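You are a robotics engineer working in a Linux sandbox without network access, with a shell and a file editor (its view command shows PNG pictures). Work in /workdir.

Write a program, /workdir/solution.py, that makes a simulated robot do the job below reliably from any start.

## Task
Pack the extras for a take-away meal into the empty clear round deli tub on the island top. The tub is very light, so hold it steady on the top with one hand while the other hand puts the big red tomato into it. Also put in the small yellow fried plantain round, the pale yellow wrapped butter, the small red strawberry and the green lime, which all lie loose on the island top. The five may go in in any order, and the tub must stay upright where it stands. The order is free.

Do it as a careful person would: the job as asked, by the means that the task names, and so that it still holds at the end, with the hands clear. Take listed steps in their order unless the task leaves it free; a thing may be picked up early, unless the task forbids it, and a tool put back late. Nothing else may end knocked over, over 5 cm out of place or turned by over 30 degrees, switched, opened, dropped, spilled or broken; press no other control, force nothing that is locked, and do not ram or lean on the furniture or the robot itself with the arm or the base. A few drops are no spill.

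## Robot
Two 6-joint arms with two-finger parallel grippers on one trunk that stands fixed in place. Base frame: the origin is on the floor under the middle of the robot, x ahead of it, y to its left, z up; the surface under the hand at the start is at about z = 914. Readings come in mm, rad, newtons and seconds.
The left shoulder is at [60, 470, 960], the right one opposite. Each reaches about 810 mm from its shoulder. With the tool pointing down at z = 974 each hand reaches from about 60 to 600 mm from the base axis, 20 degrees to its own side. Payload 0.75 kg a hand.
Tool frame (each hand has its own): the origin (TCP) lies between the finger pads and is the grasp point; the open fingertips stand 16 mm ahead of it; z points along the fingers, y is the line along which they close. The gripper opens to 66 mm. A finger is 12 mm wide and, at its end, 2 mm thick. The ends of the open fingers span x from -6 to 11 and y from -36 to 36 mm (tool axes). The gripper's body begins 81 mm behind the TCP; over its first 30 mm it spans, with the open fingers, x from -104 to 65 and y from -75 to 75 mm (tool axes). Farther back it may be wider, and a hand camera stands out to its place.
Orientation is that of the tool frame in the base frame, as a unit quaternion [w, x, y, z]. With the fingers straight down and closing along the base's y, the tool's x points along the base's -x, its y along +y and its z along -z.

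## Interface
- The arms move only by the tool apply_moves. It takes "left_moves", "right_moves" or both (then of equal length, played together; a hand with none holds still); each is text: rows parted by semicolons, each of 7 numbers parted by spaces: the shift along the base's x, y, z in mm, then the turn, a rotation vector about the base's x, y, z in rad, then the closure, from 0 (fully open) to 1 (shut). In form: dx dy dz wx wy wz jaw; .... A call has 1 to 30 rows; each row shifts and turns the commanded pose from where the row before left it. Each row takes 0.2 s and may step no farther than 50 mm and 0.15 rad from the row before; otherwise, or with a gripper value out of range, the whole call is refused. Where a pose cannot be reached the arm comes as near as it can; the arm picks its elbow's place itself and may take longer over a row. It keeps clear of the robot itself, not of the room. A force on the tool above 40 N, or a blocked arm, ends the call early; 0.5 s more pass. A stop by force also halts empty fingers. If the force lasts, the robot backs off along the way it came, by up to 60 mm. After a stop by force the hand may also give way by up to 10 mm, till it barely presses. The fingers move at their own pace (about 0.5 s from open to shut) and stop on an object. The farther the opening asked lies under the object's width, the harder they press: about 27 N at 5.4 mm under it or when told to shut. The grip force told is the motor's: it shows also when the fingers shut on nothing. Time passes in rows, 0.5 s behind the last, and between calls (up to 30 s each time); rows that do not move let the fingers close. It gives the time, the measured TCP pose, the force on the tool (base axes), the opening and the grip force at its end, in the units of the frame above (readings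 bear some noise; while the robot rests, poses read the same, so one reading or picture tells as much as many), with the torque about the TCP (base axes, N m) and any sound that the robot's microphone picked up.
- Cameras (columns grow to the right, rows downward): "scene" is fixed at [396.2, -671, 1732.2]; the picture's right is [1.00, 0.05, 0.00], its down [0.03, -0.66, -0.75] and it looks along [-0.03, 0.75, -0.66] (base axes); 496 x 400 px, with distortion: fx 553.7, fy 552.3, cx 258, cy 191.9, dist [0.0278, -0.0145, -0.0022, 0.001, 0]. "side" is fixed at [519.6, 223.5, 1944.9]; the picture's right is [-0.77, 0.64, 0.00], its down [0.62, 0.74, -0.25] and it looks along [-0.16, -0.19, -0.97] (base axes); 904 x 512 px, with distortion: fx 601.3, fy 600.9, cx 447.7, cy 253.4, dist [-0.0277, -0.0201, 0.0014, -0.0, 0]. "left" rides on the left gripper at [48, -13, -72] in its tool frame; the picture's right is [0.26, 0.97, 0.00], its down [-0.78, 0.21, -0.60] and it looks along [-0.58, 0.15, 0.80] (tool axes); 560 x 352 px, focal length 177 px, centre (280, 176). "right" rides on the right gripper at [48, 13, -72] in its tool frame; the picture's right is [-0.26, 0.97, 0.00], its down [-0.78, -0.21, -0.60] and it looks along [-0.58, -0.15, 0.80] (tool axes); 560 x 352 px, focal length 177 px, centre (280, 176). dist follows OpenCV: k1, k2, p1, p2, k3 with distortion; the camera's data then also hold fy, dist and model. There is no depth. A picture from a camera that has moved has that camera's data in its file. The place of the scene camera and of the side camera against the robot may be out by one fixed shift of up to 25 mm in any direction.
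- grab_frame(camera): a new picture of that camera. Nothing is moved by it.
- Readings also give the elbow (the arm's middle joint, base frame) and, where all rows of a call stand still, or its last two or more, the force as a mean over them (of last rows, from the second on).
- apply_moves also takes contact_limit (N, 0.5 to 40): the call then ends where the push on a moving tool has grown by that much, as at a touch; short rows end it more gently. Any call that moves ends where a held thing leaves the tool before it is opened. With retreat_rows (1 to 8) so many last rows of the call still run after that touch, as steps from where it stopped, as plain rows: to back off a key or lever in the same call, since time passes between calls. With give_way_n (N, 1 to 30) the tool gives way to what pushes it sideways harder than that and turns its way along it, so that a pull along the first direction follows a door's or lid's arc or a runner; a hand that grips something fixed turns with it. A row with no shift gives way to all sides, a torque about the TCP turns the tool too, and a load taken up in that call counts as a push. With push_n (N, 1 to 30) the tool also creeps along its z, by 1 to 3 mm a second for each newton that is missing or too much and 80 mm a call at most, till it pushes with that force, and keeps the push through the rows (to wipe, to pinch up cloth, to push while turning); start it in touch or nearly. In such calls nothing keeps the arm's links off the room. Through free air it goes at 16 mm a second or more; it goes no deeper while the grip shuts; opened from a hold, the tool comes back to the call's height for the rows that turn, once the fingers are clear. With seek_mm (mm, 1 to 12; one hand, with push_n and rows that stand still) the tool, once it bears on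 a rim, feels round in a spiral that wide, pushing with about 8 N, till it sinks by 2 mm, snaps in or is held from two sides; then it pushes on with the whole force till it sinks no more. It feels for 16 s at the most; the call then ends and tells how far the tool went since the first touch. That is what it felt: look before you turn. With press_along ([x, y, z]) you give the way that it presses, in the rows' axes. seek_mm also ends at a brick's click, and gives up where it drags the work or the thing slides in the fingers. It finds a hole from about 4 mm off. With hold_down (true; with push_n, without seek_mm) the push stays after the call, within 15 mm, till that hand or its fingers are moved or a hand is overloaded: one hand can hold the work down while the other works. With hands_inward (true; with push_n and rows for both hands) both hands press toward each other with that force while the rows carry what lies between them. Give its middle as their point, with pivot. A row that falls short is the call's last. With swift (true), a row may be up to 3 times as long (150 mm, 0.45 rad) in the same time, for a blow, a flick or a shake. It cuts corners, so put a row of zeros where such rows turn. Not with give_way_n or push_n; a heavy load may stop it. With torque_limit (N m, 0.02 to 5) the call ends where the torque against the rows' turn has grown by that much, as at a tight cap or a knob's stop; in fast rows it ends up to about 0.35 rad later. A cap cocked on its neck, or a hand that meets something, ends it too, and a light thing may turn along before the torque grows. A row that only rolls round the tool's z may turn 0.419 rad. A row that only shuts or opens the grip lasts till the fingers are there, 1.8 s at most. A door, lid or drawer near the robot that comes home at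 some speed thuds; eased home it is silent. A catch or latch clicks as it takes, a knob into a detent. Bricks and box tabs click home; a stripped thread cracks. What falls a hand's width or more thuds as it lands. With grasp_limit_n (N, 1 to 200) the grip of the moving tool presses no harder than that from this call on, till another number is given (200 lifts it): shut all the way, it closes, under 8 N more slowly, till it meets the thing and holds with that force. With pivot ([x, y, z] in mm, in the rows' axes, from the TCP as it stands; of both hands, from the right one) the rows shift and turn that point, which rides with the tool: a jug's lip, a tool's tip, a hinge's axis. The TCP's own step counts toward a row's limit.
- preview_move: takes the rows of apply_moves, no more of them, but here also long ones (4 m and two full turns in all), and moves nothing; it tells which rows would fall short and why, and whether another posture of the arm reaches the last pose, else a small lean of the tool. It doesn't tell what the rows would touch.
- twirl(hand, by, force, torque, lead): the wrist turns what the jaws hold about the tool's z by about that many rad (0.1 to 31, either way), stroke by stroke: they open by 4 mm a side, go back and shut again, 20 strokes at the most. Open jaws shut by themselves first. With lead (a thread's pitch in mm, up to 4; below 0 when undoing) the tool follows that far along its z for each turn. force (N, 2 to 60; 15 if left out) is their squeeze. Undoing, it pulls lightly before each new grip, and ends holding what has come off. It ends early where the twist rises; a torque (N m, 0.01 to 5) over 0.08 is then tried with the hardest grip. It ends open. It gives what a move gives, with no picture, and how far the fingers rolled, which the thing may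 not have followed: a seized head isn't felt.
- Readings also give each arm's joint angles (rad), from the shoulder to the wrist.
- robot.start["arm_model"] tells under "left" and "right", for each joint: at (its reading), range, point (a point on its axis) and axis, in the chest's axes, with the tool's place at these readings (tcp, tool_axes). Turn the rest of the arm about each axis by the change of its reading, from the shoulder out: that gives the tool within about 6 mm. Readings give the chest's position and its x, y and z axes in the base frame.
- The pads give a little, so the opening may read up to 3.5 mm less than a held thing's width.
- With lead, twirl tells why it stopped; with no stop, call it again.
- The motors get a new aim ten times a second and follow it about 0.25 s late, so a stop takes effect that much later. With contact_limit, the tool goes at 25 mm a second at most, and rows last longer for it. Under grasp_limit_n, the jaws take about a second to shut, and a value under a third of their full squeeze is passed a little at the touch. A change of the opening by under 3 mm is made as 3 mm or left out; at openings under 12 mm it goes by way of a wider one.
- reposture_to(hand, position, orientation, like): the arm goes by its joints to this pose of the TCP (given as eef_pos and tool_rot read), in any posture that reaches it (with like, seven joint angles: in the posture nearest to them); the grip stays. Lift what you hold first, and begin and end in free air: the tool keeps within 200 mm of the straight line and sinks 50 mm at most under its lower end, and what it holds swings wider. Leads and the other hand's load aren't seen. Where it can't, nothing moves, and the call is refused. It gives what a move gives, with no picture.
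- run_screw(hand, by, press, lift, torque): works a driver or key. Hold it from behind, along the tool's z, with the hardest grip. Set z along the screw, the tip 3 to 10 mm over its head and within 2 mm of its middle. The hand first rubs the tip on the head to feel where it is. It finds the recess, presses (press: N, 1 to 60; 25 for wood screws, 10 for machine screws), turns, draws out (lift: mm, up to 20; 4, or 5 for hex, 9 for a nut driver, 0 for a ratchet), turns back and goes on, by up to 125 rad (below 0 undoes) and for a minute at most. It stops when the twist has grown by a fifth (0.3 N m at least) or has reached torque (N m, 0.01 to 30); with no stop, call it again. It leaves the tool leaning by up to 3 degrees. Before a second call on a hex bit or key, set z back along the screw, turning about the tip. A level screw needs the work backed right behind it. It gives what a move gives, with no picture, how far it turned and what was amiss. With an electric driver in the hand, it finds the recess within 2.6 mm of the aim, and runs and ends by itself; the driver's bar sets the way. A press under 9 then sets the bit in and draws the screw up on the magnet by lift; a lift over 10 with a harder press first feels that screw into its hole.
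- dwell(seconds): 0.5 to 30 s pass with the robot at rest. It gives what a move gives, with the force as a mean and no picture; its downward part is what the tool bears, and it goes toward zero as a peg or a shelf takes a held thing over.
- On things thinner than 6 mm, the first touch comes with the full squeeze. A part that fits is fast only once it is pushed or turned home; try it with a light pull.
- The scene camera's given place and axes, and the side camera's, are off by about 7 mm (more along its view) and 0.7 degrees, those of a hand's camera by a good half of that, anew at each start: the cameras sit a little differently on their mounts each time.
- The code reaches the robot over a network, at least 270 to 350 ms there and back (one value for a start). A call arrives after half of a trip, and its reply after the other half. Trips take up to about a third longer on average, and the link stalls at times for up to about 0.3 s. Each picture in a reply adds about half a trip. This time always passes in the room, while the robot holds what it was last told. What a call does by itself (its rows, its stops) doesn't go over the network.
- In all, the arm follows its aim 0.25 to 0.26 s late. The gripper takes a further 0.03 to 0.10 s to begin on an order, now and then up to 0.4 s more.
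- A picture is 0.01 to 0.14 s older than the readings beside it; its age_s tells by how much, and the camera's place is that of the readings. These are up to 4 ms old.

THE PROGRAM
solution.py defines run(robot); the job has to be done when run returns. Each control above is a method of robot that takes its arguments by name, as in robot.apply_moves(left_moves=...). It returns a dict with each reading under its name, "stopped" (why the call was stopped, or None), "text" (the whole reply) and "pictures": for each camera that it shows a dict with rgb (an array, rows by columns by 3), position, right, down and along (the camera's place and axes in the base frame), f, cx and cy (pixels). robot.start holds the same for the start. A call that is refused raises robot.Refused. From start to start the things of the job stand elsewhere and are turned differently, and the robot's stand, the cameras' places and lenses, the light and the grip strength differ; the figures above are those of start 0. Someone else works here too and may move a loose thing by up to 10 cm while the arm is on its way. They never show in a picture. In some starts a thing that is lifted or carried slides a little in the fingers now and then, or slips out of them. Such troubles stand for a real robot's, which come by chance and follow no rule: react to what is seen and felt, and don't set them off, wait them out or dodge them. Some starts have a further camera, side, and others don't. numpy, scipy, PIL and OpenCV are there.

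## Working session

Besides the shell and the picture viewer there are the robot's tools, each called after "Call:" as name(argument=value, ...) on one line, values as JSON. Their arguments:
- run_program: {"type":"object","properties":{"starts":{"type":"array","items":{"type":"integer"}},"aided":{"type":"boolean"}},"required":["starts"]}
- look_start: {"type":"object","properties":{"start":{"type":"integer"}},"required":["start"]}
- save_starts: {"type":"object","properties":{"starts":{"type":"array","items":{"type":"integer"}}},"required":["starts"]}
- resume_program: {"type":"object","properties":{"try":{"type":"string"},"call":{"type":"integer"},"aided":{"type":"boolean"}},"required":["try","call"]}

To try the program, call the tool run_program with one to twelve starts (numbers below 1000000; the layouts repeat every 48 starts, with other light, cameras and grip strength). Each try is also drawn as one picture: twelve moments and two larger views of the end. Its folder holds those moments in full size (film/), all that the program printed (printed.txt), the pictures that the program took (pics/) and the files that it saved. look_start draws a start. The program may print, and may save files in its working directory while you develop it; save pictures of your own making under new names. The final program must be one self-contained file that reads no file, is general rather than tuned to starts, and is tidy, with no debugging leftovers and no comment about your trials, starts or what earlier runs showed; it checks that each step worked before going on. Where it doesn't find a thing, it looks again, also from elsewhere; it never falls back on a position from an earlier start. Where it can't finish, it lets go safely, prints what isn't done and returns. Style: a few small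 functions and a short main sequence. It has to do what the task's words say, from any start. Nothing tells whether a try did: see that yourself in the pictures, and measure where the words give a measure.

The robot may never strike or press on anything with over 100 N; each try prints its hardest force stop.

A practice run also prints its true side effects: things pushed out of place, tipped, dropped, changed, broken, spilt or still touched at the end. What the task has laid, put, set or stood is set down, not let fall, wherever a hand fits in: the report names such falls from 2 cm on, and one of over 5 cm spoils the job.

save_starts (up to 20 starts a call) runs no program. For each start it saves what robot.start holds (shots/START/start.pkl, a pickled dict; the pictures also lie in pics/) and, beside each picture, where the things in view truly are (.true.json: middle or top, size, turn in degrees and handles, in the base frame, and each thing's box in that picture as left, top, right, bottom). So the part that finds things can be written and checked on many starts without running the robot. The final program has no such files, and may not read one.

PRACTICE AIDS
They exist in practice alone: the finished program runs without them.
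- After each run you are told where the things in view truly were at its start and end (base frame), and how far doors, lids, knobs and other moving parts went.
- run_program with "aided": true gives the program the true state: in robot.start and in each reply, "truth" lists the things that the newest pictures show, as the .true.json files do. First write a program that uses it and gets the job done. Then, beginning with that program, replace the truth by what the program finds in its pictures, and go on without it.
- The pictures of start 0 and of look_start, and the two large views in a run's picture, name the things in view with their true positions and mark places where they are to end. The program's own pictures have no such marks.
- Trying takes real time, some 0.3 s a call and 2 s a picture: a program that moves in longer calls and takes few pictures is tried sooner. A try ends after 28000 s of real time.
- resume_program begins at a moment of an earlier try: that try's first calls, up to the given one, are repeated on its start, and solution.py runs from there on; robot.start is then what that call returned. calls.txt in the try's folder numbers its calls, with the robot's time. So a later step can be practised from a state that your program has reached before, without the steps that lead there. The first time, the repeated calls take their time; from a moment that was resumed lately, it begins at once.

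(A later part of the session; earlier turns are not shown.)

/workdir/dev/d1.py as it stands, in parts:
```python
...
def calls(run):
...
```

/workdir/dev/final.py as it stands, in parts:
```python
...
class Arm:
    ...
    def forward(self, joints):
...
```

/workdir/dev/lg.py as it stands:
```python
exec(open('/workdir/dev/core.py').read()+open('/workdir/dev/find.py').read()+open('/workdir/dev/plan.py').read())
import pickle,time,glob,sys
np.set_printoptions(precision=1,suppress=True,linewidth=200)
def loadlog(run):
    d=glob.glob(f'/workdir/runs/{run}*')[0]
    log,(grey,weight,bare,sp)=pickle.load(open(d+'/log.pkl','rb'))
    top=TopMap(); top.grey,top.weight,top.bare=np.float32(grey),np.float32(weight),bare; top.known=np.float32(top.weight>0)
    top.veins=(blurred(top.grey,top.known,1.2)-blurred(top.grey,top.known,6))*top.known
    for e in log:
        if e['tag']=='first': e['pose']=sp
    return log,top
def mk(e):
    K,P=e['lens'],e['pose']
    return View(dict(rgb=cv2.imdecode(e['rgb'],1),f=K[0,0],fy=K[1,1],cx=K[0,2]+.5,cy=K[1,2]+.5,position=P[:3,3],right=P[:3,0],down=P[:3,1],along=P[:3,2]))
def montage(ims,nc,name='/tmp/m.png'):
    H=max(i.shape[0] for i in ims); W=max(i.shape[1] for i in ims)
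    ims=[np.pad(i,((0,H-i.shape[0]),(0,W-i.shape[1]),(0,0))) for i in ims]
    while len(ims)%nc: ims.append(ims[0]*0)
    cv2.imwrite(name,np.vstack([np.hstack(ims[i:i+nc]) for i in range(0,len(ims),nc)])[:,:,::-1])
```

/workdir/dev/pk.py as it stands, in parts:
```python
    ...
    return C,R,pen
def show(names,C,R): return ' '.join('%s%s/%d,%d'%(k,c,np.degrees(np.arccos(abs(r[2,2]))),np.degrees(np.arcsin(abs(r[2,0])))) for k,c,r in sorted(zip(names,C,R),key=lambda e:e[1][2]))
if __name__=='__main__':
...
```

```bash
cd /workdir/dev; sed -i 's/np.arccos(abs(r\[2,2\]))/np.arccos(min(1,abs(r[2,2])))/; s/np.arcsin(abs(r\[2,0\]))/np.arcsin(min(1,abs(r[2,0])))/' pk.py
export OMP_NUM_THREADS=1 OPENBLAS_NUM_THREADS=1
(timeout 500 python3 pk2.py 0.6 14 STBPL PSLTB PSLTB70 PSLBT PSLBT70 TSBPL TBSPL TLSBP > /tmp/dem1.txt 2>&1 &) ; timeout 500 python3 pk2.py 0.6 14 PSTLB SBTPL PSBTL STPLB STLBP TPSLB TPLSB BTSPL BPSLT > /tmp/dem2.txt 2>&1; sleep 5; cat /tmp/dem1.txt /tmp/dem2.txt
```

```text
STBPL mu 0.6 [71. 73. 75. 75. 75. 76. 76. 77. 77. 78. 79. 79. 83. 85.] 11s
      S[-12. -29.  21.]/45,10 T[15.  7. 29.]/3,1 P[-8. 27. 61.]/28,24 B[-17. -19.  70.]/26,2 L[26.  6. 73.]/17,10
      S[ 15. -16.  19.]/3,1 T[-15.   8.  29.]/8,4 P[-13. -24.  68.]/19,9 B[25.  4. 70.]/3,0 L[-21.  17.  77.]/48,47
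PSLTB mu 0.6 [82. 83. 84. 84. 85. 85. 85. 85. 85. 85. 85. 89. 89. 94.] 13s
      S[-16.  25.  18.]/0,0 P[21. -7. 19.]/0,0 L[-20.  -4.  31.]/17,16 T[22. -2. 59.]/17,6 B[-26.   5.  83.]/33,28
      S[ 11. -24.  18.]/0,0 P[-23.  -4.  19.]/0,0 L[18.  9. 26.]/33,32 T[-19. -10.  58.]/10,10 B[26.  3. 85.]/19,11
PSLTB70 mu 0.6 [74. 79. 82. 83. 84. 85. 86. 86. 87. 87. 88. 88. 88. 89.] 15s
      S[-15. -22.  18.]/1,0 P[-17.  13.  19.]/0,0 L[22.  5. 26.]/56,56 T[ -6. -20.  57.]/67,14 B[12. 24. 79.]/31,30
      S[  7. -28.  18.]/0,0 P[-21.   7.  19.]/0,0 L[21.  2. 26.]/59,50 T[-10. -19.  58.]/74,8 B[-6. 27. 86.]/3,2
PSLBT mu 0.6 [78. 78. 78. 78. 80. 80. 81. 82. 82. 83. 84. 85. 97. 98.] 14s
      S[-24.  16.  18.]/0,0 P[22. -0. 19.]/0,0 L[-18. -10.  35.]/6,3 B[10. 23. 63.]/16,13 T[-10. -22.  78.]/7,6
      S[-25.  -8.  18.]/0,0 P[-7. 20. 19.]/0,0 L[ 10. -18.  27.]/61,51 B[-22.  10.  65.]/6,1 T[24. -7. 82.]/24,23
PSLBT70 mu 0.6 [67. 69. 69. 71. 72. 72. 75. 76. 80. 81. 85. 86. 98. 98.] 14s
      S[28. -7. 18.]/0,0 P[ -7. -20.  19.]/0,0 L[ 5. 21. 26.]/32,10 B[-23.  -3.  63.]/13,0 T[25.  6. 69.]/84,11
      S[-24.  17.  18.]/1,0 P[23. -0. 19.]/1,0 L[-18. -11.  34.]/8,7 B[10. 23. 63.]/17,13 T[  1. -25.  76.]/74,15
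TSBPL mu 0.6 [73. 74. 74. 74. 74. 75. 75. 76. 77. 78. 79. 80. 80. 85.] 11s
      S[-25.  13.  18.]/0,0 T[14. -9. 29.]/7,6 P[  7. -29.  64.]/21,20 B[-22.  12.  68.]/6,4 L[26.  7. 74.]/5,3
      S[27. 18. 29.]/9,9 T[-7. -4. 29.]/4,3 P[-29.  -0.  64.]/17,2 L[  0. -27.  74.]/11,10 B[19. 19. 76.]/12,4
TBSPL mu 0.6 [71. 72. 73. 73. 74. 74. 74. 75. 75. 78. 79. 84. 89. 90.] 15s
      T[ 1. 17. 30.]/19,12 S[ 32. -11.  35.]/73,69 P[-22.  20.  65.]/25,24 B[ -7. -24.  67.]/2,0 L[25. 14. 72.]/69,64
      T[-11.  -4.  29.]/5,3 S[ 18. -30.  43.]/21,7 P[-29.   9.  64.]/14,10 B[25. 10. 73.]/20,5 L[-10. -25.  75.]/10,9
TLSBP mu 0.6 [77. 79. 79. 80. 80. 81. 81. 82. 82. 82. 82. 82. 83. 83.] 18s
      S[-21. -14.  16.]/55,35 T[16.  6. 29.]/2,1 L[-26.  -1.  56.]/77,69 P[ 5. 29. 63.]/30,28 B[ 14. -24.  79.]/18,3
      S[25. -8. 16.]/55,35 T[-13.  11.  30.]/11,6 L[ 15. -23.  52.]/73,70 P[-27. -14.  62.]/25,24 B[ 7. 26. 82.]/14,11
PSTLB mu 0.6 [ 91.  92.  92.  93.  93.  94.  95.  96.  96.  97.  97.  98.  99. 101.] 15s
      S[ 2. 29. 18.]/0,0 P[ 14. -17.  19.]/0,0 T[-19.   5.  48.]/11,9 L[ 25. -14.  59.]/88,76 B[13. 29. 92.]/18,10
      S[-12. -22.  18.]/0,0 P[-19.  12.  19.]/0,0 T[16. -8. 44.]/44,39 L[-23.  14.  70.]/0,0 B[24. 22. 96.]/14,6
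SBTPL mu 0.6 [79. 82. 82. 82. 82. 83. 83. 84. 85. 85. 85. 86. 86. 87.] 12s
      S[-25.  -5.  18.]/0,0 B[ 7.  1. 35.]/29,1 P[ 10. -30.  70.]/19,12 T[-23.   6.  81.]/19,12 L[28.  5. 82.]/18,18
      S[ 16. -24.  18.]/0,0 B[-20.  -3.  35.]/18,6 T[22.  5. 65.]/18,14 P[-24. -25.  75.]/23,16 L[-24.  16.  84.]/34,23
PSBTL mu 0.6 [84. 85. 87. 88. 89. 89. 90. 90. 92. 92. 93. 93. 93. 93.] 12s
      S[-15. -23.  18.]/0,0 P[-19.  12.  19.]/0,0 B[19. -6. 37.]/21,21 T[-22.   7.  68.]/13,9 L[ 17. -24.  85.]/28,25
      S[  7. -24.  18.]/0,0 P[-21.   8.  19.]/0,0 B[20.  7. 47.]/7,7 T[-23.  -5.  74.]/28,26 L[ 23. -23.  90.]/26,20
STPLB mu 0.6 [81. 81. 81. 82. 82. 83. 83. 83. 83. 84. 85. 86. 86. 86.] 15s
      S[-20.  17.  18.]/0,0 T[  4. -15.  29.]/5,5 P[-2. 28. 56.]/20,11 L[-26.  -6.  67.]/31,30 B[27. -7. 81.]/13,6
      S[-27.  11.  18.]/0,0 T[10.  8. 30.]/16,1 P[-24. -13.  58.]/26,0 L[ 16. -23.  67.]/35,35 B[-4. 26. 83.]/9,9
STLBP mu 0.6 [79. 81. 81. 81. 81. 83. 83. 84. 84. 84. 85. 85. 85. 85.] 16s
      S[15. 25. 19.]/6,3 T[-16.   3.  30.]/15,15 L[27. -4. 60.]/75,41 P[-4. 29. 64.]/22,18 B[-17. -20.  81.]/5,0
      S[ 13. -17.  18.]/0,0 T[-6. 15. 32.]/62,35 L[ 15. -21.  62.]/4,1 P[22. 22. 68.]/30,29 B[-23.  -2.  84.]/24,3
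TPSLB mu 0.6 [77. 79. 80. 80. 80. 81. 81. 81. 82. 82. 82. 82. 83. 83.] 15s
      S[24. -2. 17.]/83,44 T[-13.  11.  30.]/11,7 P[ 15. -19.  46.]/55,13 L[19. 17. 65.]/24,22 B[-21. -16.  79.]/9,9
      S[-20. -19.  18.]/0,0 T[16. -6. 30.]/10,4 P[-24.  17.  51.]/10,10 L[-15. -20.  64.]/10,1 B[16. 15. 81.]/30,23
TPLSB mu 0.6 [78. 80. 80. 81. 81. 81. 82. 82. 82. 82. 83. 83. 84. 84.] 17s
      S[-6. 28. 18.]/0,0 T[15. -6. 29.]/2,0 P[-27.  11.  51.]/9,1 L[-10. -25.  66.]/37,33 B[16. 21. 80.]/8,8
      T[ 5. 16. 29.]/4,1 S[ 29. -17.  46.]/27,25 P[  0. -30.  52.]/8,3 L[-26.   1.  65.]/11,5 B[27.  8. 82.]/26,7
BTSPL mu 0.6 [78. 81. 82. 83. 83. 84. 84. 84. 86. 87. 88. 88. 90. 92.] 16s
      S[ 1. 28. 16.]/54,50 B[  6. -12.  30.]/77,9 P[30.  4. 65.]/23,21 T[-17.  14.  68.]/16,12 L[ 11. -26.  81.]/30,6
      S[-14.  21.  16.]/55,52 B[19. -5. 35.]/15,2 T[-21.   3.  65.]/12,5 P[31. 16. 75.]/24,17 L[ 17. -24.  84.]/53,52
BPSLT mu 0.6 [77. 77. 78. 78. 79. 79. 79. 79. 79. 79. 80. 81. 83. 83.] 16s
      B[ 5. 15. 31.]/67,5 S[-30. -13.  41.]/32,27 P[ -2. -25.  46.]/61,41 L[26. -3. 69.]/7,6 T[-24.   3.  77.]/14,12
      S[ 1. 26. 16.]/55,52 B[ -1. -16.  32.]/59,5 P[-13.  25.  49.]/57,52 L[24.  9. 64.]/14,6 T[-18. -16.  79.]/13,13
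```

```bash
cd /workdir/dev; cat d3.py; cat d1.py; ls ../runs; python3 d3.py 012_start2 013_start3 013_start8 013_start15 013_start20 2>&1 | tail -40
```

```text
exec(open('d1.py').read().split("if __name__")[0])
np.set_printoptions(precision=1)
def series(run,side):
    start,C=pickle.load(open(f'/workdir/runs/{run}/calls.pkl','rb'))
    r=R(); r.start=start; a=Arm(r,side); first=a.read.copy(); q00=a.joints.copy()
    S=[]
    for name,k,rep,T in C:
        if name!='apply_moves' or side+'_moves' not in k: continue
        if rep['stopped']: break
        a.note(rep)
        rows=np.array([[float(v) for v in l.split()] for l in k[side+'_moves'].split(';')])
        S.append((rows,a.read.copy(),a.joints.copy(),np.array(rep[side+'_joint angles'])[a.JOINTS]))
    return a,first,q00,S
def sim(a,first,q00,S,off,sag,fr,lf,verbose=False):
    cmd=nudged(first,off); qc=a.solve(cmd,q00); q=q00.copy(); res=[]
    for rows,read,qm,qr in S:
        for row in rows:
            cmd=pose(cmd[:3,3]+row[:3],turn(row[3:6])@cmd[:3,:3]); qc=a.solve(cmd,qc)
            lever=a.forward(qc)[1][2]; mid=qc-sag*lever; band=fr+lf*np.abs(lever)
            q=np.clip(q,mid-band,mid+band)
        P=a.forward(q)[0]; span=np.linalg.norm(cmd[:3,3]-200*cmd[:3,2]-a.shoulder)
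        if span>604 and len(res)>3: break
        if np.abs(rows[:,:6]).max()>0:
            res.append(np.r_[read[:3,3]-P[:3,3],200*turn_of(read[:3,:3]@P[:3,:3].T)])
            if verbose: print('%3.0f'%span,len(rows),res[-1],'joint',np.round(1000*(qm-q)).astype(int),'slack',(mid-q)/band)
        q=qm.copy()
    return np.array(res)
if __name__=='__main__':
  for run,side in (('013_start8','right'),('013_start8','left'),('013_start15','left'),('013_start15','right')):
    a,first,q00,S=series(run,side); S=S[:36]
    def un(p): return p[:6],np.array([0,p[6],p[7],0,p[8],0])*1e-6,np.abs(p[9:15])*1e-3,np.array([0,p[15],p[16],0,0,0])*1e-6
    p0=np.r_[np.zeros(6),13,44,-90,3,3,6,3,6,3.5,25,15]
    n=len(sim(a,first,q00,S,*un(p0)))
    def f(p):
        r=sim(a,first,q00,S,*un(p)).ravel()[:6*n]
        return np.r_[r,np.zeros(6*n-len(r)),(p-p0)/np.r_[[10]*6,30,30,60,[4]*6,20,20]]
    r=least_squares(f,p0,loss='soft_l1',diff_step=None,x_scale=1,jac=lambda p:np.array([(f(p+d)-f(p-d))/0.6 for d in 0.3*np.eye(17)]).T,max_nfev=6)
    print(run,side,n,'before',sim(a,first,q00,S,*un(p0)).std(0),'after',sim(a,first,q00,S,*un(r.x)).std(0),r.x)
    if side=='right' and run=='013_start8': sim(a,first,q00,S,*un(r.x),True)
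exec(open('lg.py').read())
class R: pass
def calls(run):
    start,C=pickle.load(open(f'/workdir/runs/{run}/calls.pkl','rb'))
    r=R(); r.start=start
    arms={s:Arm(r,s) for s in ('left','right')}
    cmd={s:a.read.copy() for s,a in arms.items()}; qc={s:a.joints.copy() for s,a in arms.items()}
    out=[]
    for i,(name,k,rep,T) in enumerate(C):
        if name!='apply_moves': continue
        for s,a in arms.items():
            q0=a.joints.copy(); a.note(rep)
            if s+'_moves' not in k: continue
            rows=np.array([[float(v) for v in l.split()] for l in k[s+'_moves'].split(';')])
            path=[qc[s]]
            for row in rows:
                cmd[s]=pose(cmd[s][:3,3]+row[:3],turn(row[3:6])@cmd[s][:3,:3]); qc[s]=a.solve(cmd[s],qc[s]); path.append(qc[s])
            J=a.forward(a.joints)[1]
            tau=J[:3].T@np.array(rep[s+'_contact_force'])/1000+J[3:].T/200@np.array(rep[s+'_torque'])
            span=lambda P:np.linalg.norm(P[:3,3]-200*P[:3,2]-a.shoulder)
            out.append(dict(run=run,i=i+1,side=s,arm=a,q0=q0,q=a.joints.copy(),path=np.array(path),rows=rows,tau=tau,J=J,F=np.array(rep[s+'_contact_force']),span=span(a.read),cspan=span(cmd[s]),stopped=rep['stopped'],text=rep['text'],read=a.read,cmd=cmd[s],qr=np.array(rep[s+'_joint angles'])[a.JOINTS]))
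            if rep['stopped']: cmd[s]=a.read.copy(); qc[s]=a.joints.copy()
    return out
if __name__=='__main__':
  for run in sys.argv[1:]:
    for c in calls(run):
        if np.abs(c['rows'][:,:6]).max()==0: continue
        print('%3d %s n%2d span %3.0f/%3.0f'%(c['i'],c['side'][0],len(c['rows']),c['span'],c['cspan']),'last',np.round(1000*(c['path'][-1]-c['path'][max(-3,-len(c['path']))])).astype(int),'defl',np.round(1000*(c['path'][-1]-c['q'])).astype(int),'tau',c['tau'],'F %.0f'%np.linalg.norm(c['F']),'q5 %.2f'%c['q'][4],'STOP' if c['stopped'] else '')
004_start0
005_start0
006_start8
007_start15
008_start2
009_start2
010_start2
011_start2
012_start2
013_start15
013_start20
013_start3
013_start8
013_start8 right 27 before [1.3 1.2 4.3 2.4 1.8 1.5] after [0.8 1.1 2.3 0.8 1.1 0.6] [ -2.3  -2.2  11.4   3.   -2.1   0.   50.   34.7 -79.4   1.8  -0.5   5.5   3.    4.2   2.8  31.3   9.2]
521 4 [ 0.6 -1.  -3.9 -0.5  1.1 -0.8] joint [-4 -1 14  4 -8  1] slack [ 1. -1.  1. -1. -1.  1.]
546 6 [-1.9 -0.7  0.2  0.5 -0.8  0.1] joint [  2 -11  16  -1 -10   3] slack [-1.  1. -1. -1. -1. -1.]
442 8 [ 0.7 -0.2 -3.4 -0.3 -0.3 -0. ] joint [  0  -1  12  -2 -12  -1] slack [-1. -1.  1.  1.  1. -1.]
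421 4 [-0.4 -0.1 -4.1 -0.5  0.5 -0.2] joint [  2  -3  15  -3 -10   3] slack [-1. -1.  1. -1. -1. -1.]
596 15 [ 0.1  0.4  1.   0.3 -1.2 -0.6] joint [ 1 -6 10 -2 -9  5] slack [ 1.  1. -1. -1. -1. -1.]
593 2 [-0.9 -1.5 -2.7 -1.   1.7  0.1] joint [-2  1  5  0  4 -2] slack [ 1.  1.  1. -1.  1.  1.]
587 3 [-0.3 -1.9 -3.7 -0.7  0.6 -0.6] joint [-2 -2 15 -3 -9  2] slack [ 1. -1.  1. -1. -1.  1.]
598 3 [-0.3 -0.1 -1.4  0.7 -0.8  0.3] joint [ -1 -15  34   2 -24   1] slack [ 1.  1. -1.  1.  1. -1.]
590 15 [-0.  -0.1 -0.4  0.1 -0.7 -0.3] joint [ 1 -3  7 -3 -5  4] slack [ 1.  1. -1. -1.  1.  1.]
591 1 [-0.3  0.4  0.   1.  -0.9 -1.2] joint [ 2 -5  9 -3 -9 10] slack [-1.  1. -1.  1.  1. -1.]
583 3 [-0.5 -0.4  1.2  0.8 -0.3  0.1] joint [ 0 -9 12  0 -7  2] slack [ 0.3 -1.   1.   0.  -1.   1. ]
594 4 [-0.3 -0.1 -1.9  1.   0.1  0. ] joint [ -1 -10  26   3 -19   5] slack [ 0.  1. -1.  1.  1. -1.]
602 2 [ 0.7  0.4 -3.8  0.8 -0.7 -0.2] joint [  0 -17  46  -1 -33   9] slack [ 1.  -1.  -1.  -1.  -0.9 -1. ]
418 14 [-0.9  2.9 -2.7 -0.5 -0.5  0.4] joint [19 -4 12 -7 -9 16] slack [-1. -1.  1.  1.  1. -1.]
578 18 [ 0.8 -0.9  0.5 -0.9 -2.6  0.9] joint [ -1   1  -8 -10   4  -4] slack [ 1.  1. -1.  1.  1.  1.]
568 1 [ 1.7  0.1 -4.3 -1.5 -1.2  1. ] joint [ -1  13 -14  -9   4  -1] slack [-1. -1.  1.  1. -1. -1.]
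562 2 [ 0.5 -0.4 -3.1 -0.7 -1.4  0.8] joint [-1  4  0 -4  0 -9] slack [ 1. -1.  1.  1. -1. -1.]
573 4 [ 0.7 -0.3 -2.6 -0.5 -2.3  0.9] joint [  0   3   0  -4  -1 -13] slack [ 1. -1. -1. -1.  1.  1.]
587 2 [-0.8 -1.3 -2.3 -0.7 -2.3  1.2] joint [ -1  -7  17  -3  -1 -20] slack [ 1.  1. -1. -1.  1.  1.]
563 21 [-1.3  0.6 -1.2  0.5  0.4 -0.7] joint [ 3 -3  9 -2 -6  7] slack [ 1. -1.  1. -1. -1. -1.]
585 10 [ 0.9 -0.1 -1.   1.5 -1.5 -1. ] joint [ -2 -10  21   2 -22   3] slack [-1.  1. -1. -1.  1. -1.]
554 4 [-0.5  1.3 -2.6  0.3 -0.3 -0. ] joint [  3   0   8   1 -11   2] slack [ 1.  -0.9  1.   1.  -1.  -1. ]
546 3 [ 0.4  2.7 -1.6  1.2 -1.3  0.5] joint [  4   1   3   1 -13   0] slack [-1.  -0.8  1.   1.  -1.  -1. ]
560 3 [ 0.5  0.4 -4.9  0.  -0.7 -0.5] joint [  1   0  16  -2 -19   2] slack [-1.  -1.  -1.  -0.2  1.   1. ]
600 11 [-0.1 -0.1 -0.7  0.6  0.1 -0.2] joint [  0  -6  15   1 -10   3] slack [ 1.  1. -1. -1. -1.  1.]
592 2 [-1.3 -0.5 -1.9 -0.3  0.8  0.7] joint [ 0 -8 19  3 -8 -2] slack [ 1. -1.  1. -1. -1.  1.]
585 3 [-1.  -0.8  6.9  0.7 -2.1  0.3] joint [  2 -15   9  -6  -4   0] slack [ 0.2 -1.   1.  -1.  -1.   1. ]
013_start8 left 26 before [0.8 1.1 5.1 2.  2.3 0.6] after [0.9 1.2 1.6 0.7 0.5 0.7] [ -1.1   0.6   6.    0.   -3.1  -0.1  49.9  38.  -79.9   2.4   3.8   7.3   3.4   5.8   4.1  30.4   6.6]
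013_start15 left 29 before [1.6 1.4 5.8 2.4 1.8 1. ] after [1.  1.3 1.5 0.8 0.8 0.5] [ -2.1   3.   10.   -3.6  -1.9   0.2  54.2  26.5 -65.    3.2   1.3   7.    4.1   5.3   3.6  39.3   9.6]
013_start15 right 21 before [1.2 1.4 5.7 1.6 1.  0.7] after [1.2 1.5 1.8 0.7 0.8 0.9] [ -1.6  -1.4   6.2   2.4  -1.7  -0.3  40.2  39.2 -86.    3.6   4.2   7.1   4.3   6.    3.1  29.1  13.5]
```

```bash
cd /workdir/dev; cat > d6.py <<'EOF'
exec(open('d1.py').read().split("if __name__")[0])
for run in sys.argv[1:]:
    print(run)
    for c in calls(run):
        a=c['arm']
        sp=np.array([np.linalg.norm((lambda P:P[:3,3]-200*P[:3,2]-a.shoulder)(a.forward(q)[0])) for q in c['path']])
        if sp.max()>572 and np.abs(c['rows'][:,:6]).max()>0:
            v=np.diff(c['path'],axis=0); m=sp[1:]>572
            if not m.any(): m[0]=True
            print('%3d %s n%2d span %3.0f..%3.0f max %3.0f end %3.0f'%(c['i'],c['side'][0],len(c['rows']),sp[0],sp[-1],sp.max(),c['span']),'vel sh %5.2f %5.2f el %5.2f %5.2f'%(v[m,1].min(),v[m,1].max(),v[m,2].min(),v[m,2].max()),'F %.0f'%np.linalg.norm(c['F']),c['stopped'] or '')
EOF
python3 d6.py 013_start3 013_start15 013_start20 013_start8 012_start2 | cut -c1-250
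```

```text
013_start3
  1 l n 3 span 578..518 max 578 end 518 vel sh -0.09 -0.09 el  0.19  0.19 F 21 
  8 r n 3 span 593..519 max 593 end 522 vel sh -0.15 -0.15 el  0.30  0.30 F 23 
 15 r n16 span 405..604 max 604 end 599 vel sh  0.12  0.16 el -0.25 -0.18 F 35 
 18 r n 2 span 604..605 max 605 end 599 vel sh  0.04  0.05 el -0.04 -0.01 F 7 
 19 r n 3 span 605..598 max 605 end 593 vel sh -0.07 -0.01 el  0.04  0.11 F 27 
 21 r n 3 span 598..606 max 606 end 603 vel sh  0.03  0.06 el -0.11 -0.09 F 24 
 22 r n 8 span 606..601 max 606 end 600 vel sh -0.13 -0.00 el  0.01  0.12 F 35 stopped in row 3 (right hand): the force on the tool passed its limit at 40 N (the readings are from after the stop); the commanded pose is now the measured one
013_start15
  1 l n 3 span 598..519 max 598 end 521 vel sh -0.18 -0.18 el  0.35  0.35 F 21 
 22 r n 8 span 514..600 max 600 end 595 vel sh  0.06  0.11 el -0.19 -0.12 F 32 
 24 r n 2 span 600..602 max 602 end 598 vel sh  0.04  0.05 el -0.04 -0.02 F 23 
 25 r n 3 span 602..594 max 602 end 591 vel sh -0.05 -0.01 el  0.04  0.09 F 34 
 27 r n 4 span 594..604 max 604 end 601 vel sh  0.01  0.04 el -0.06 -0.05 F 31 
 28 r n 2 span 604..601 max 604 end 600 vel sh -0.11 -0.04 el  0.00  0.09 F 6 
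 30 r n12 span 601..408 max 601 end 412 vel sh -0.07 -0.01 el -0.01  0.01 F 11 
 31 l n19 span 396..595 max 595 end 591 vel sh  0.03  0.14 el -0.22 -0.00 F 10 
 34 l n 3 span 595..593 max 595 end 589 vel sh  0.02  0.03 el -0.00  0.04 F 17 
 35 l n 3 span 593..588 max 593 end 584 vel sh -0.02 -0.01 el  0.02  0.03 F 28 
 37 l n 3 span 588..598 max 598 end 592 vel sh  0.01  0.03 el -0.07 -0.05 F 36 
 38 l n14 span 598..601 max 601 end 597 vel sh -0.05  0.02 el -0.01  0.01 F 16 
 41 l n 3 span 601..566 max 601 end 562 vel sh -0.10 -0.04 el  0.14  0.23 F 32 
 45 l n 2 span 572..590 max 590 end 584 vel sh  0.02  0.04 el -0.12 -0.09 F 34 
 47 l n 9 span 590..571 max 590 end 571 vel sh -0.07  0.00 el  0.00  0.06 F 32 
 59 r n19 span 408..588 max 588 end 580 vel sh  0.15  0.15 el -0.22 -0.22 F 28 
 62 r n 1 span 588..583 max 588 end 579 vel sh  0.00  0.00 el  0.07  0.07 F 8 
 63 r n 3 span 583..576 max 583 end 572 vel sh -0.02 -0.01 el  0.03  0.03 F 30 
 65 l n16 span 384..599 max 599 end 597 vel sh  0.10  0.11 el -0.20 -0.16 F 36 
 67 l n 2 span 599..584 max 599 end 584 vel sh -0.07 -0.03 el  0.09  0.14 F 37 
 68 l n 2 span 584..574 max 584 end 574 vel sh -0.02 -0.02 el  0.05  0.06 F 35 
 70 l n 4 span 574..588 max 588 end 586 vel sh  0.01  0.03 el -0.05 -0.03 F 33 
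 71 l n 2 span 588..593 max 594 end 594 vel sh -0.08  0.01 el -0.09  0.01 F 9 
 73 l n15 span 593..398 max 593 end 403 vel sh -0.12 -0.02 el  0.05  0.19 F 13 
 76 r n 4 span 576..586 max 586 end 581 vel sh -0.00  0.00 el -0.05 -0.02 F 9 
 77 r n 2 span 586..600 max 600 end 596 vel sh  0.03  0.05 el -0.13 -0.09 F 32 
 79 r n 9 span 600..534 max 600 end 532 vel sh -0.12  0.00 el  0.00  0.17 F 25 
 83 l n22 span 398..594 max 594 end 590 vel sh  0.10  0.12 el -0.18 -0.14 F 33 
 86 l n 2 span 594..593 max 594 end 590 vel sh  0.01  0.02 el -0.00  0.02 F 8 
 87 l n 3 span 593..586 max 593 end 584 vel sh -0.02  0.00 el  0.03  0.04 F 25 
 89 l n 3 span 586..595 max 595 end 591 vel sh -0.01  0.02 el -0.06 -0.04 F 25 
 90 l n17 span 595..588 max 597 end 584 vel sh -0.05  0.04 el -0.03  0.07 F 34 
 93 l n 2 span 588..573 max 588 end 570 vel sh -0.06 -0.02 el  0.07  0.11 F 34 
 94 l n 2 span 573..563 max 573 end 559 vel sh -0.01 -0.01 el  0.05  0.05 F 30 
 96 l n 4 span 563..578 max 578 end 573 vel sh  0.01  0.02 el -0.04 -0.03 F 32 
 97 l n 2 span 578..596 max 596 end 592 vel sh  0.03  0.03 el -0.13 -0.12 F 34 
 99 l n 7 span 596..570 max 596 end 570 vel sh -0.05 -0.02 el  0.03  0.06 F 33 
102 l n 8 span 570..601 max 601 end 598 vel sh  0.02  0.09 el -0.14 -0.02 F 33 
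105 l n 5 span 601..593 max 601 end 586 vel sh -0.07  0.07 el  0.00  0.14 F 32 
106 l n 3 span 593..588 max 593 end 585 vel sh -0.00  0.00 el  0.02  0.02 F 12 
108 l n 3 span 588..598 max 598 end 594 vel sh -0.02  0.01 el -0.07 -0.04 F 4 
109 l n26 span 598..600 max 600 end 605 vel sh -0.08  0.02 el -0.01  0.07 F 20 
112 l n 3 span 600..583 max 600 end 589 vel sh -0.09  0.05 el  0.02  0.17 F 37 
113 l n 3 span 583..575 max 583 end 578 vel sh -0.01 -0.00 el  0.03  0.04 F 33 
115 l n 3 span 575..589 max 589 end 593 vel sh  0.01  0.04 el -0.07 -0.05 F 36 
116 l n 2 span 589..591 max 591 end 597 vel sh -0.06 -0.04 el -0.03  0.00 F 18 
118 l n19 span 591..587 max 591 end 585 vel sh -0.02  0.02 el -0.03  0.04 F 37 
121 l n13 span 587..597 max 597 end 593 vel sh  0.00  0.06 el -0.06  0.01 F 36 
124 l n 5 span 597..591 max 597 end 587 vel sh  0.00  0.02 el -0.00  0.06 F 8 
125 l n 3 span 591..589 max 591 end 584 vel sh  0.01  0.01 el  0.01  0.01 F 10 
127 l n 4 span 589..596 max 596 end 592 vel sh -0.03 -0.00 el -0.04 -0.02 F 12 
128 l n30 span 596..595 max 601 end 593 vel sh -0.03 -0.00 el -0.02  0.04 F 37 stopped in row 7 (left hand): the force on the tool passed its limit at 40 N (the readings are from after the stop); the commanded pose is now the measured one
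013_start20
  8 r n 3 span 576..518 max 576 end 519 vel sh -0.08 -0.08 el  0.18  0.18 F 22 
 16 r n17 span 413..602 max 602 end 600 vel sh  0.11  0.14 el -0.22 -0.16 F 34 
 19 r n 3 span 602..594 max 602 end 592 vel sh -0.08  0.06 el -0.00  0.14 F 28 
 20 r n 2 span 594..589 max 594 end 590 vel sh -0.03 -0.01 el  0.04  0.04 F 33 stopped in row 2 (right hand): the force on the tool passed its limit at 40 N (the readings are from after the stop); the commanded pose is now the measured one
013_start8
 16 r n15 span 414..597 max 597 end 594 vel sh  0.11  0.14 el -0.21 -0.15 F 29 
 19 r n 2 span 597..596 max 597 end 593 vel sh  0.02  0.03 el  0.00  0.03 F 10 
 20 r n 3 span 596..590 max 596 end 586 vel sh -0.04 -0.00 el  0.03  0.03 F 34 
 22 r n 3 span 590..600 max 600 end 595 vel sh  0.02  0.03 el -0.07 -0.05 F 31 
 23 r n15 span 600..592 max 600 end 588 vel sh -0.08  0.06 el -0.11  0.17 F 29 
 25 r n 1 span 592..594 max 594 end 589 vel sh  0.03  0.03 el -0.03 -0.03 F 29 
 26 r n 3 span 594..586 max 594 end 582 vel sh -0.03 -0.00 el  0.03  0.06 F 29 
 28 r n 4 span 586..597 max 597 end 591 vel sh  0.01  0.02 el -0.05 -0.03 F 28 
 29 r n 2 span 597..603 max 603 end 600 vel sh -0.07  0.04 el -0.16 -0.00 F 8 
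 31 r n14 span 603..411 max 603 end 415 vel sh -0.07 -0.02 el -0.03  0.05 F 11 
 39 l n13 span 556..597 max 597 end 594 vel sh  0.01  0.04 el -0.10 -0.01 F 33 
 42 l n 3 span 597..588 max 597 end 586 vel sh -0.00  0.01 el  0.03  0.07 F 10 
 43 l n 3 span 588..582 max 588 end 580 vel sh -0.03 -0.00 el  0.03  0.03 F 36 
 45 l n 4 span 582..593 max 593 end 588 vel sh  0.01  0.02 el -0.06 -0.03 F 34 
 46 l n 2 span 593..597 max 597 end 594 vel sh -0.04 -0.03 el -0.07 -0.01 F 7 
 48 l n 4 span 597..568 max 597 end 566 vel sh -0.09 -0.02 el  0.07  0.12 F 28 
 60 r n18 span 411..580 max 580 end 576 vel sh  0.12  0.12 el -0.16 -0.16 F 26 
 63 r n 1 span 580..570 max 580 end 569 vel sh -0.05 -0.05 el  0.10  0.10 F 30 
 66 l n19 span 451..596 max 596 end 598 vel sh  0.03  0.07 el -0.12 -0.03 F 33 
 68 l n 2 span 596..585 max 596 end 586 vel sh -0.07 -0.00 el  0.05  0.12 F 39 
 69 l n 2 span 585..578 max 585 end 581 vel sh -0.01 -0.01 el  0.04  0.04 F 36 
 71 l n 4 span 578..591 max 591 end 591 vel sh  0.01  0.02 el -0.05 -0.03 F 33 
 72 l n 2 span 591..592 max 592 end 595 vel sh -0.07 -0.03 el -0.01 -0.00 F 7 
 74 l n18 span 592..412 max 592 end 415 vel sh -0.09 -0.03 el  0.07  0.12 F 14 
 77 r n 4 span 565..575 max 575 end 571 vel sh -0.00 -0.00 el -0.02 -0.02 F 8 
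 78 r n 2 span 575..588 max 588 end 584 vel sh -0.00  0.04 el -0.09 -0.07 F 27 
 80 r n21 span 588..563 max 588 end 561 vel sh -0.05  0.00 el  0.00  0.03 F 28 
 83 r n10 span 563..583 max 583 end 582 vel sh  0.01  0.02 el -0.02 -0.02 F 28 
 86 r n 4 span 583..553 max 583 end 553 vel sh -0.05 -0.05 el  0.11  0.11 F 22 
 90 r n11 span 559..599 max 599 end 598 vel sh  0.01  0.05 el -0.12 -0.01 F 30 
 93 r n 2 span 599..592 max 599 end 590 vel sh -0.05 -0.01 el  0.05  0.08 F 36 
 94 r n 3 span 592..585 max 592 end 584 vel sh -0.01 -0.00 el  0.03  0.03 F 31 
 96 r n 4 span 585..597 max 597 end 595 vel sh  0.01  0.03 el -0.06 -0.04 F 32 
 97 r n 3 span 597..599 max 599 end 598 vel sh -0.03 -0.02 el -0.03 -0.00 F 5 
 99 r n 8 span 599..546 max 599 end 544 vel sh -0.06 -0.01 el  0.04  0.12 F 25 
102 r n11 span 546..599 max 599 end 595 vel sh  0.03  0.05 el -0.08 -0.05 F 29 
105 r n 4 span 599..575 max 599 end 571 vel sh -0.06  0.02 el  0.05  0.13 F 15 
106 r n 3 span 575..568 max 575 end 564 vel sh -0.01 -0.01 el  0.02  0.02 F 26 
108 r n 3 span 568..581 max 581 end 575 vel sh  0.00  0.01 el -0.06 -0.04 F 11 
109 r n16 span 581..605 max 606 end 606 vel sh -0.14  0.14 el -0.27  0.29 F 6 
112 r n 1 span 605..604 max 605 end 594 vel sh  0.24  0.24 el -0.07 -0.07 F 35 
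113 r n 2 span 604..604 max 604 end 584 vel sh  0.00  0.00 el  0.00  0.00 F 31 
115 r n 4 span 604..604 max 604 end 595 vel sh  0.00  0.00 el  0.00  0.00 F 31 
116 r n 2 span 604..604 max 604 end 599 vel sh  0.00  0.00 el  0.00  0.00 F 17 
118 r n 7 span 604..604 max 604 end 542 vel sh  0.00  0.00 el  0.00  0.00 F 24 
121 r n12 span 604..604 max 604 end 463 vel sh  0.00  0.00 el  0.00  0.00 F 15 
124 r n 5 span 604..604 max 604 end 421 vel sh  0.00  0.00 el  0.00  0.00 F 7 
125 r n 3 span 604..604 max 604 end 412 vel sh  0.00  0.00 el  0.00  0.00 F 6 
127 r n 3 span 604..604 max 604 end 427 vel sh  0.00  0.00 el  0.00  0.00 F 9 
128 r n22 span 604..604 max 604 end 605 vel sh -0.22  0.00 el  0.00  0.03 F 18 
131 r n 1 span 604..604 max 604 end 591 vel sh  0.22  0.22 el -0.03 -0.03 F 32 
132 r n 3 span 604..604 max 604 end 581 vel sh  0.00  0.00 el  0.00  0.00 F 28 
134 r n 4 span 604..604 max 604 end 593 vel sh  0.00  0.00 el  0.00  0.00 F 31 
135 r n 3 span 604..604 max 604 end 599 vel sh  0.00  0.00 el  0.00  0.00 F 6 
137 r n13 span 604..604 max 604 end 557 vel sh  0.00  0.00 el  0.00  0.00 F 26 
140 r n12 span 604..604 max 604 end 413 vel sh  0.00  0.00 el  0.00  0.00 F 11 
012_start2Traceback (most recent call last):
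  File "/workdir/dev/d6.py", line 4, in <module>
    for c in calls(run):
             ~~~~~^^^^^
  File "<string>", line 4, in calls
FileNotFoundError: [Errno 2] No such file or directory: '/workdir/runs/012_start2/calls.pkl'
```

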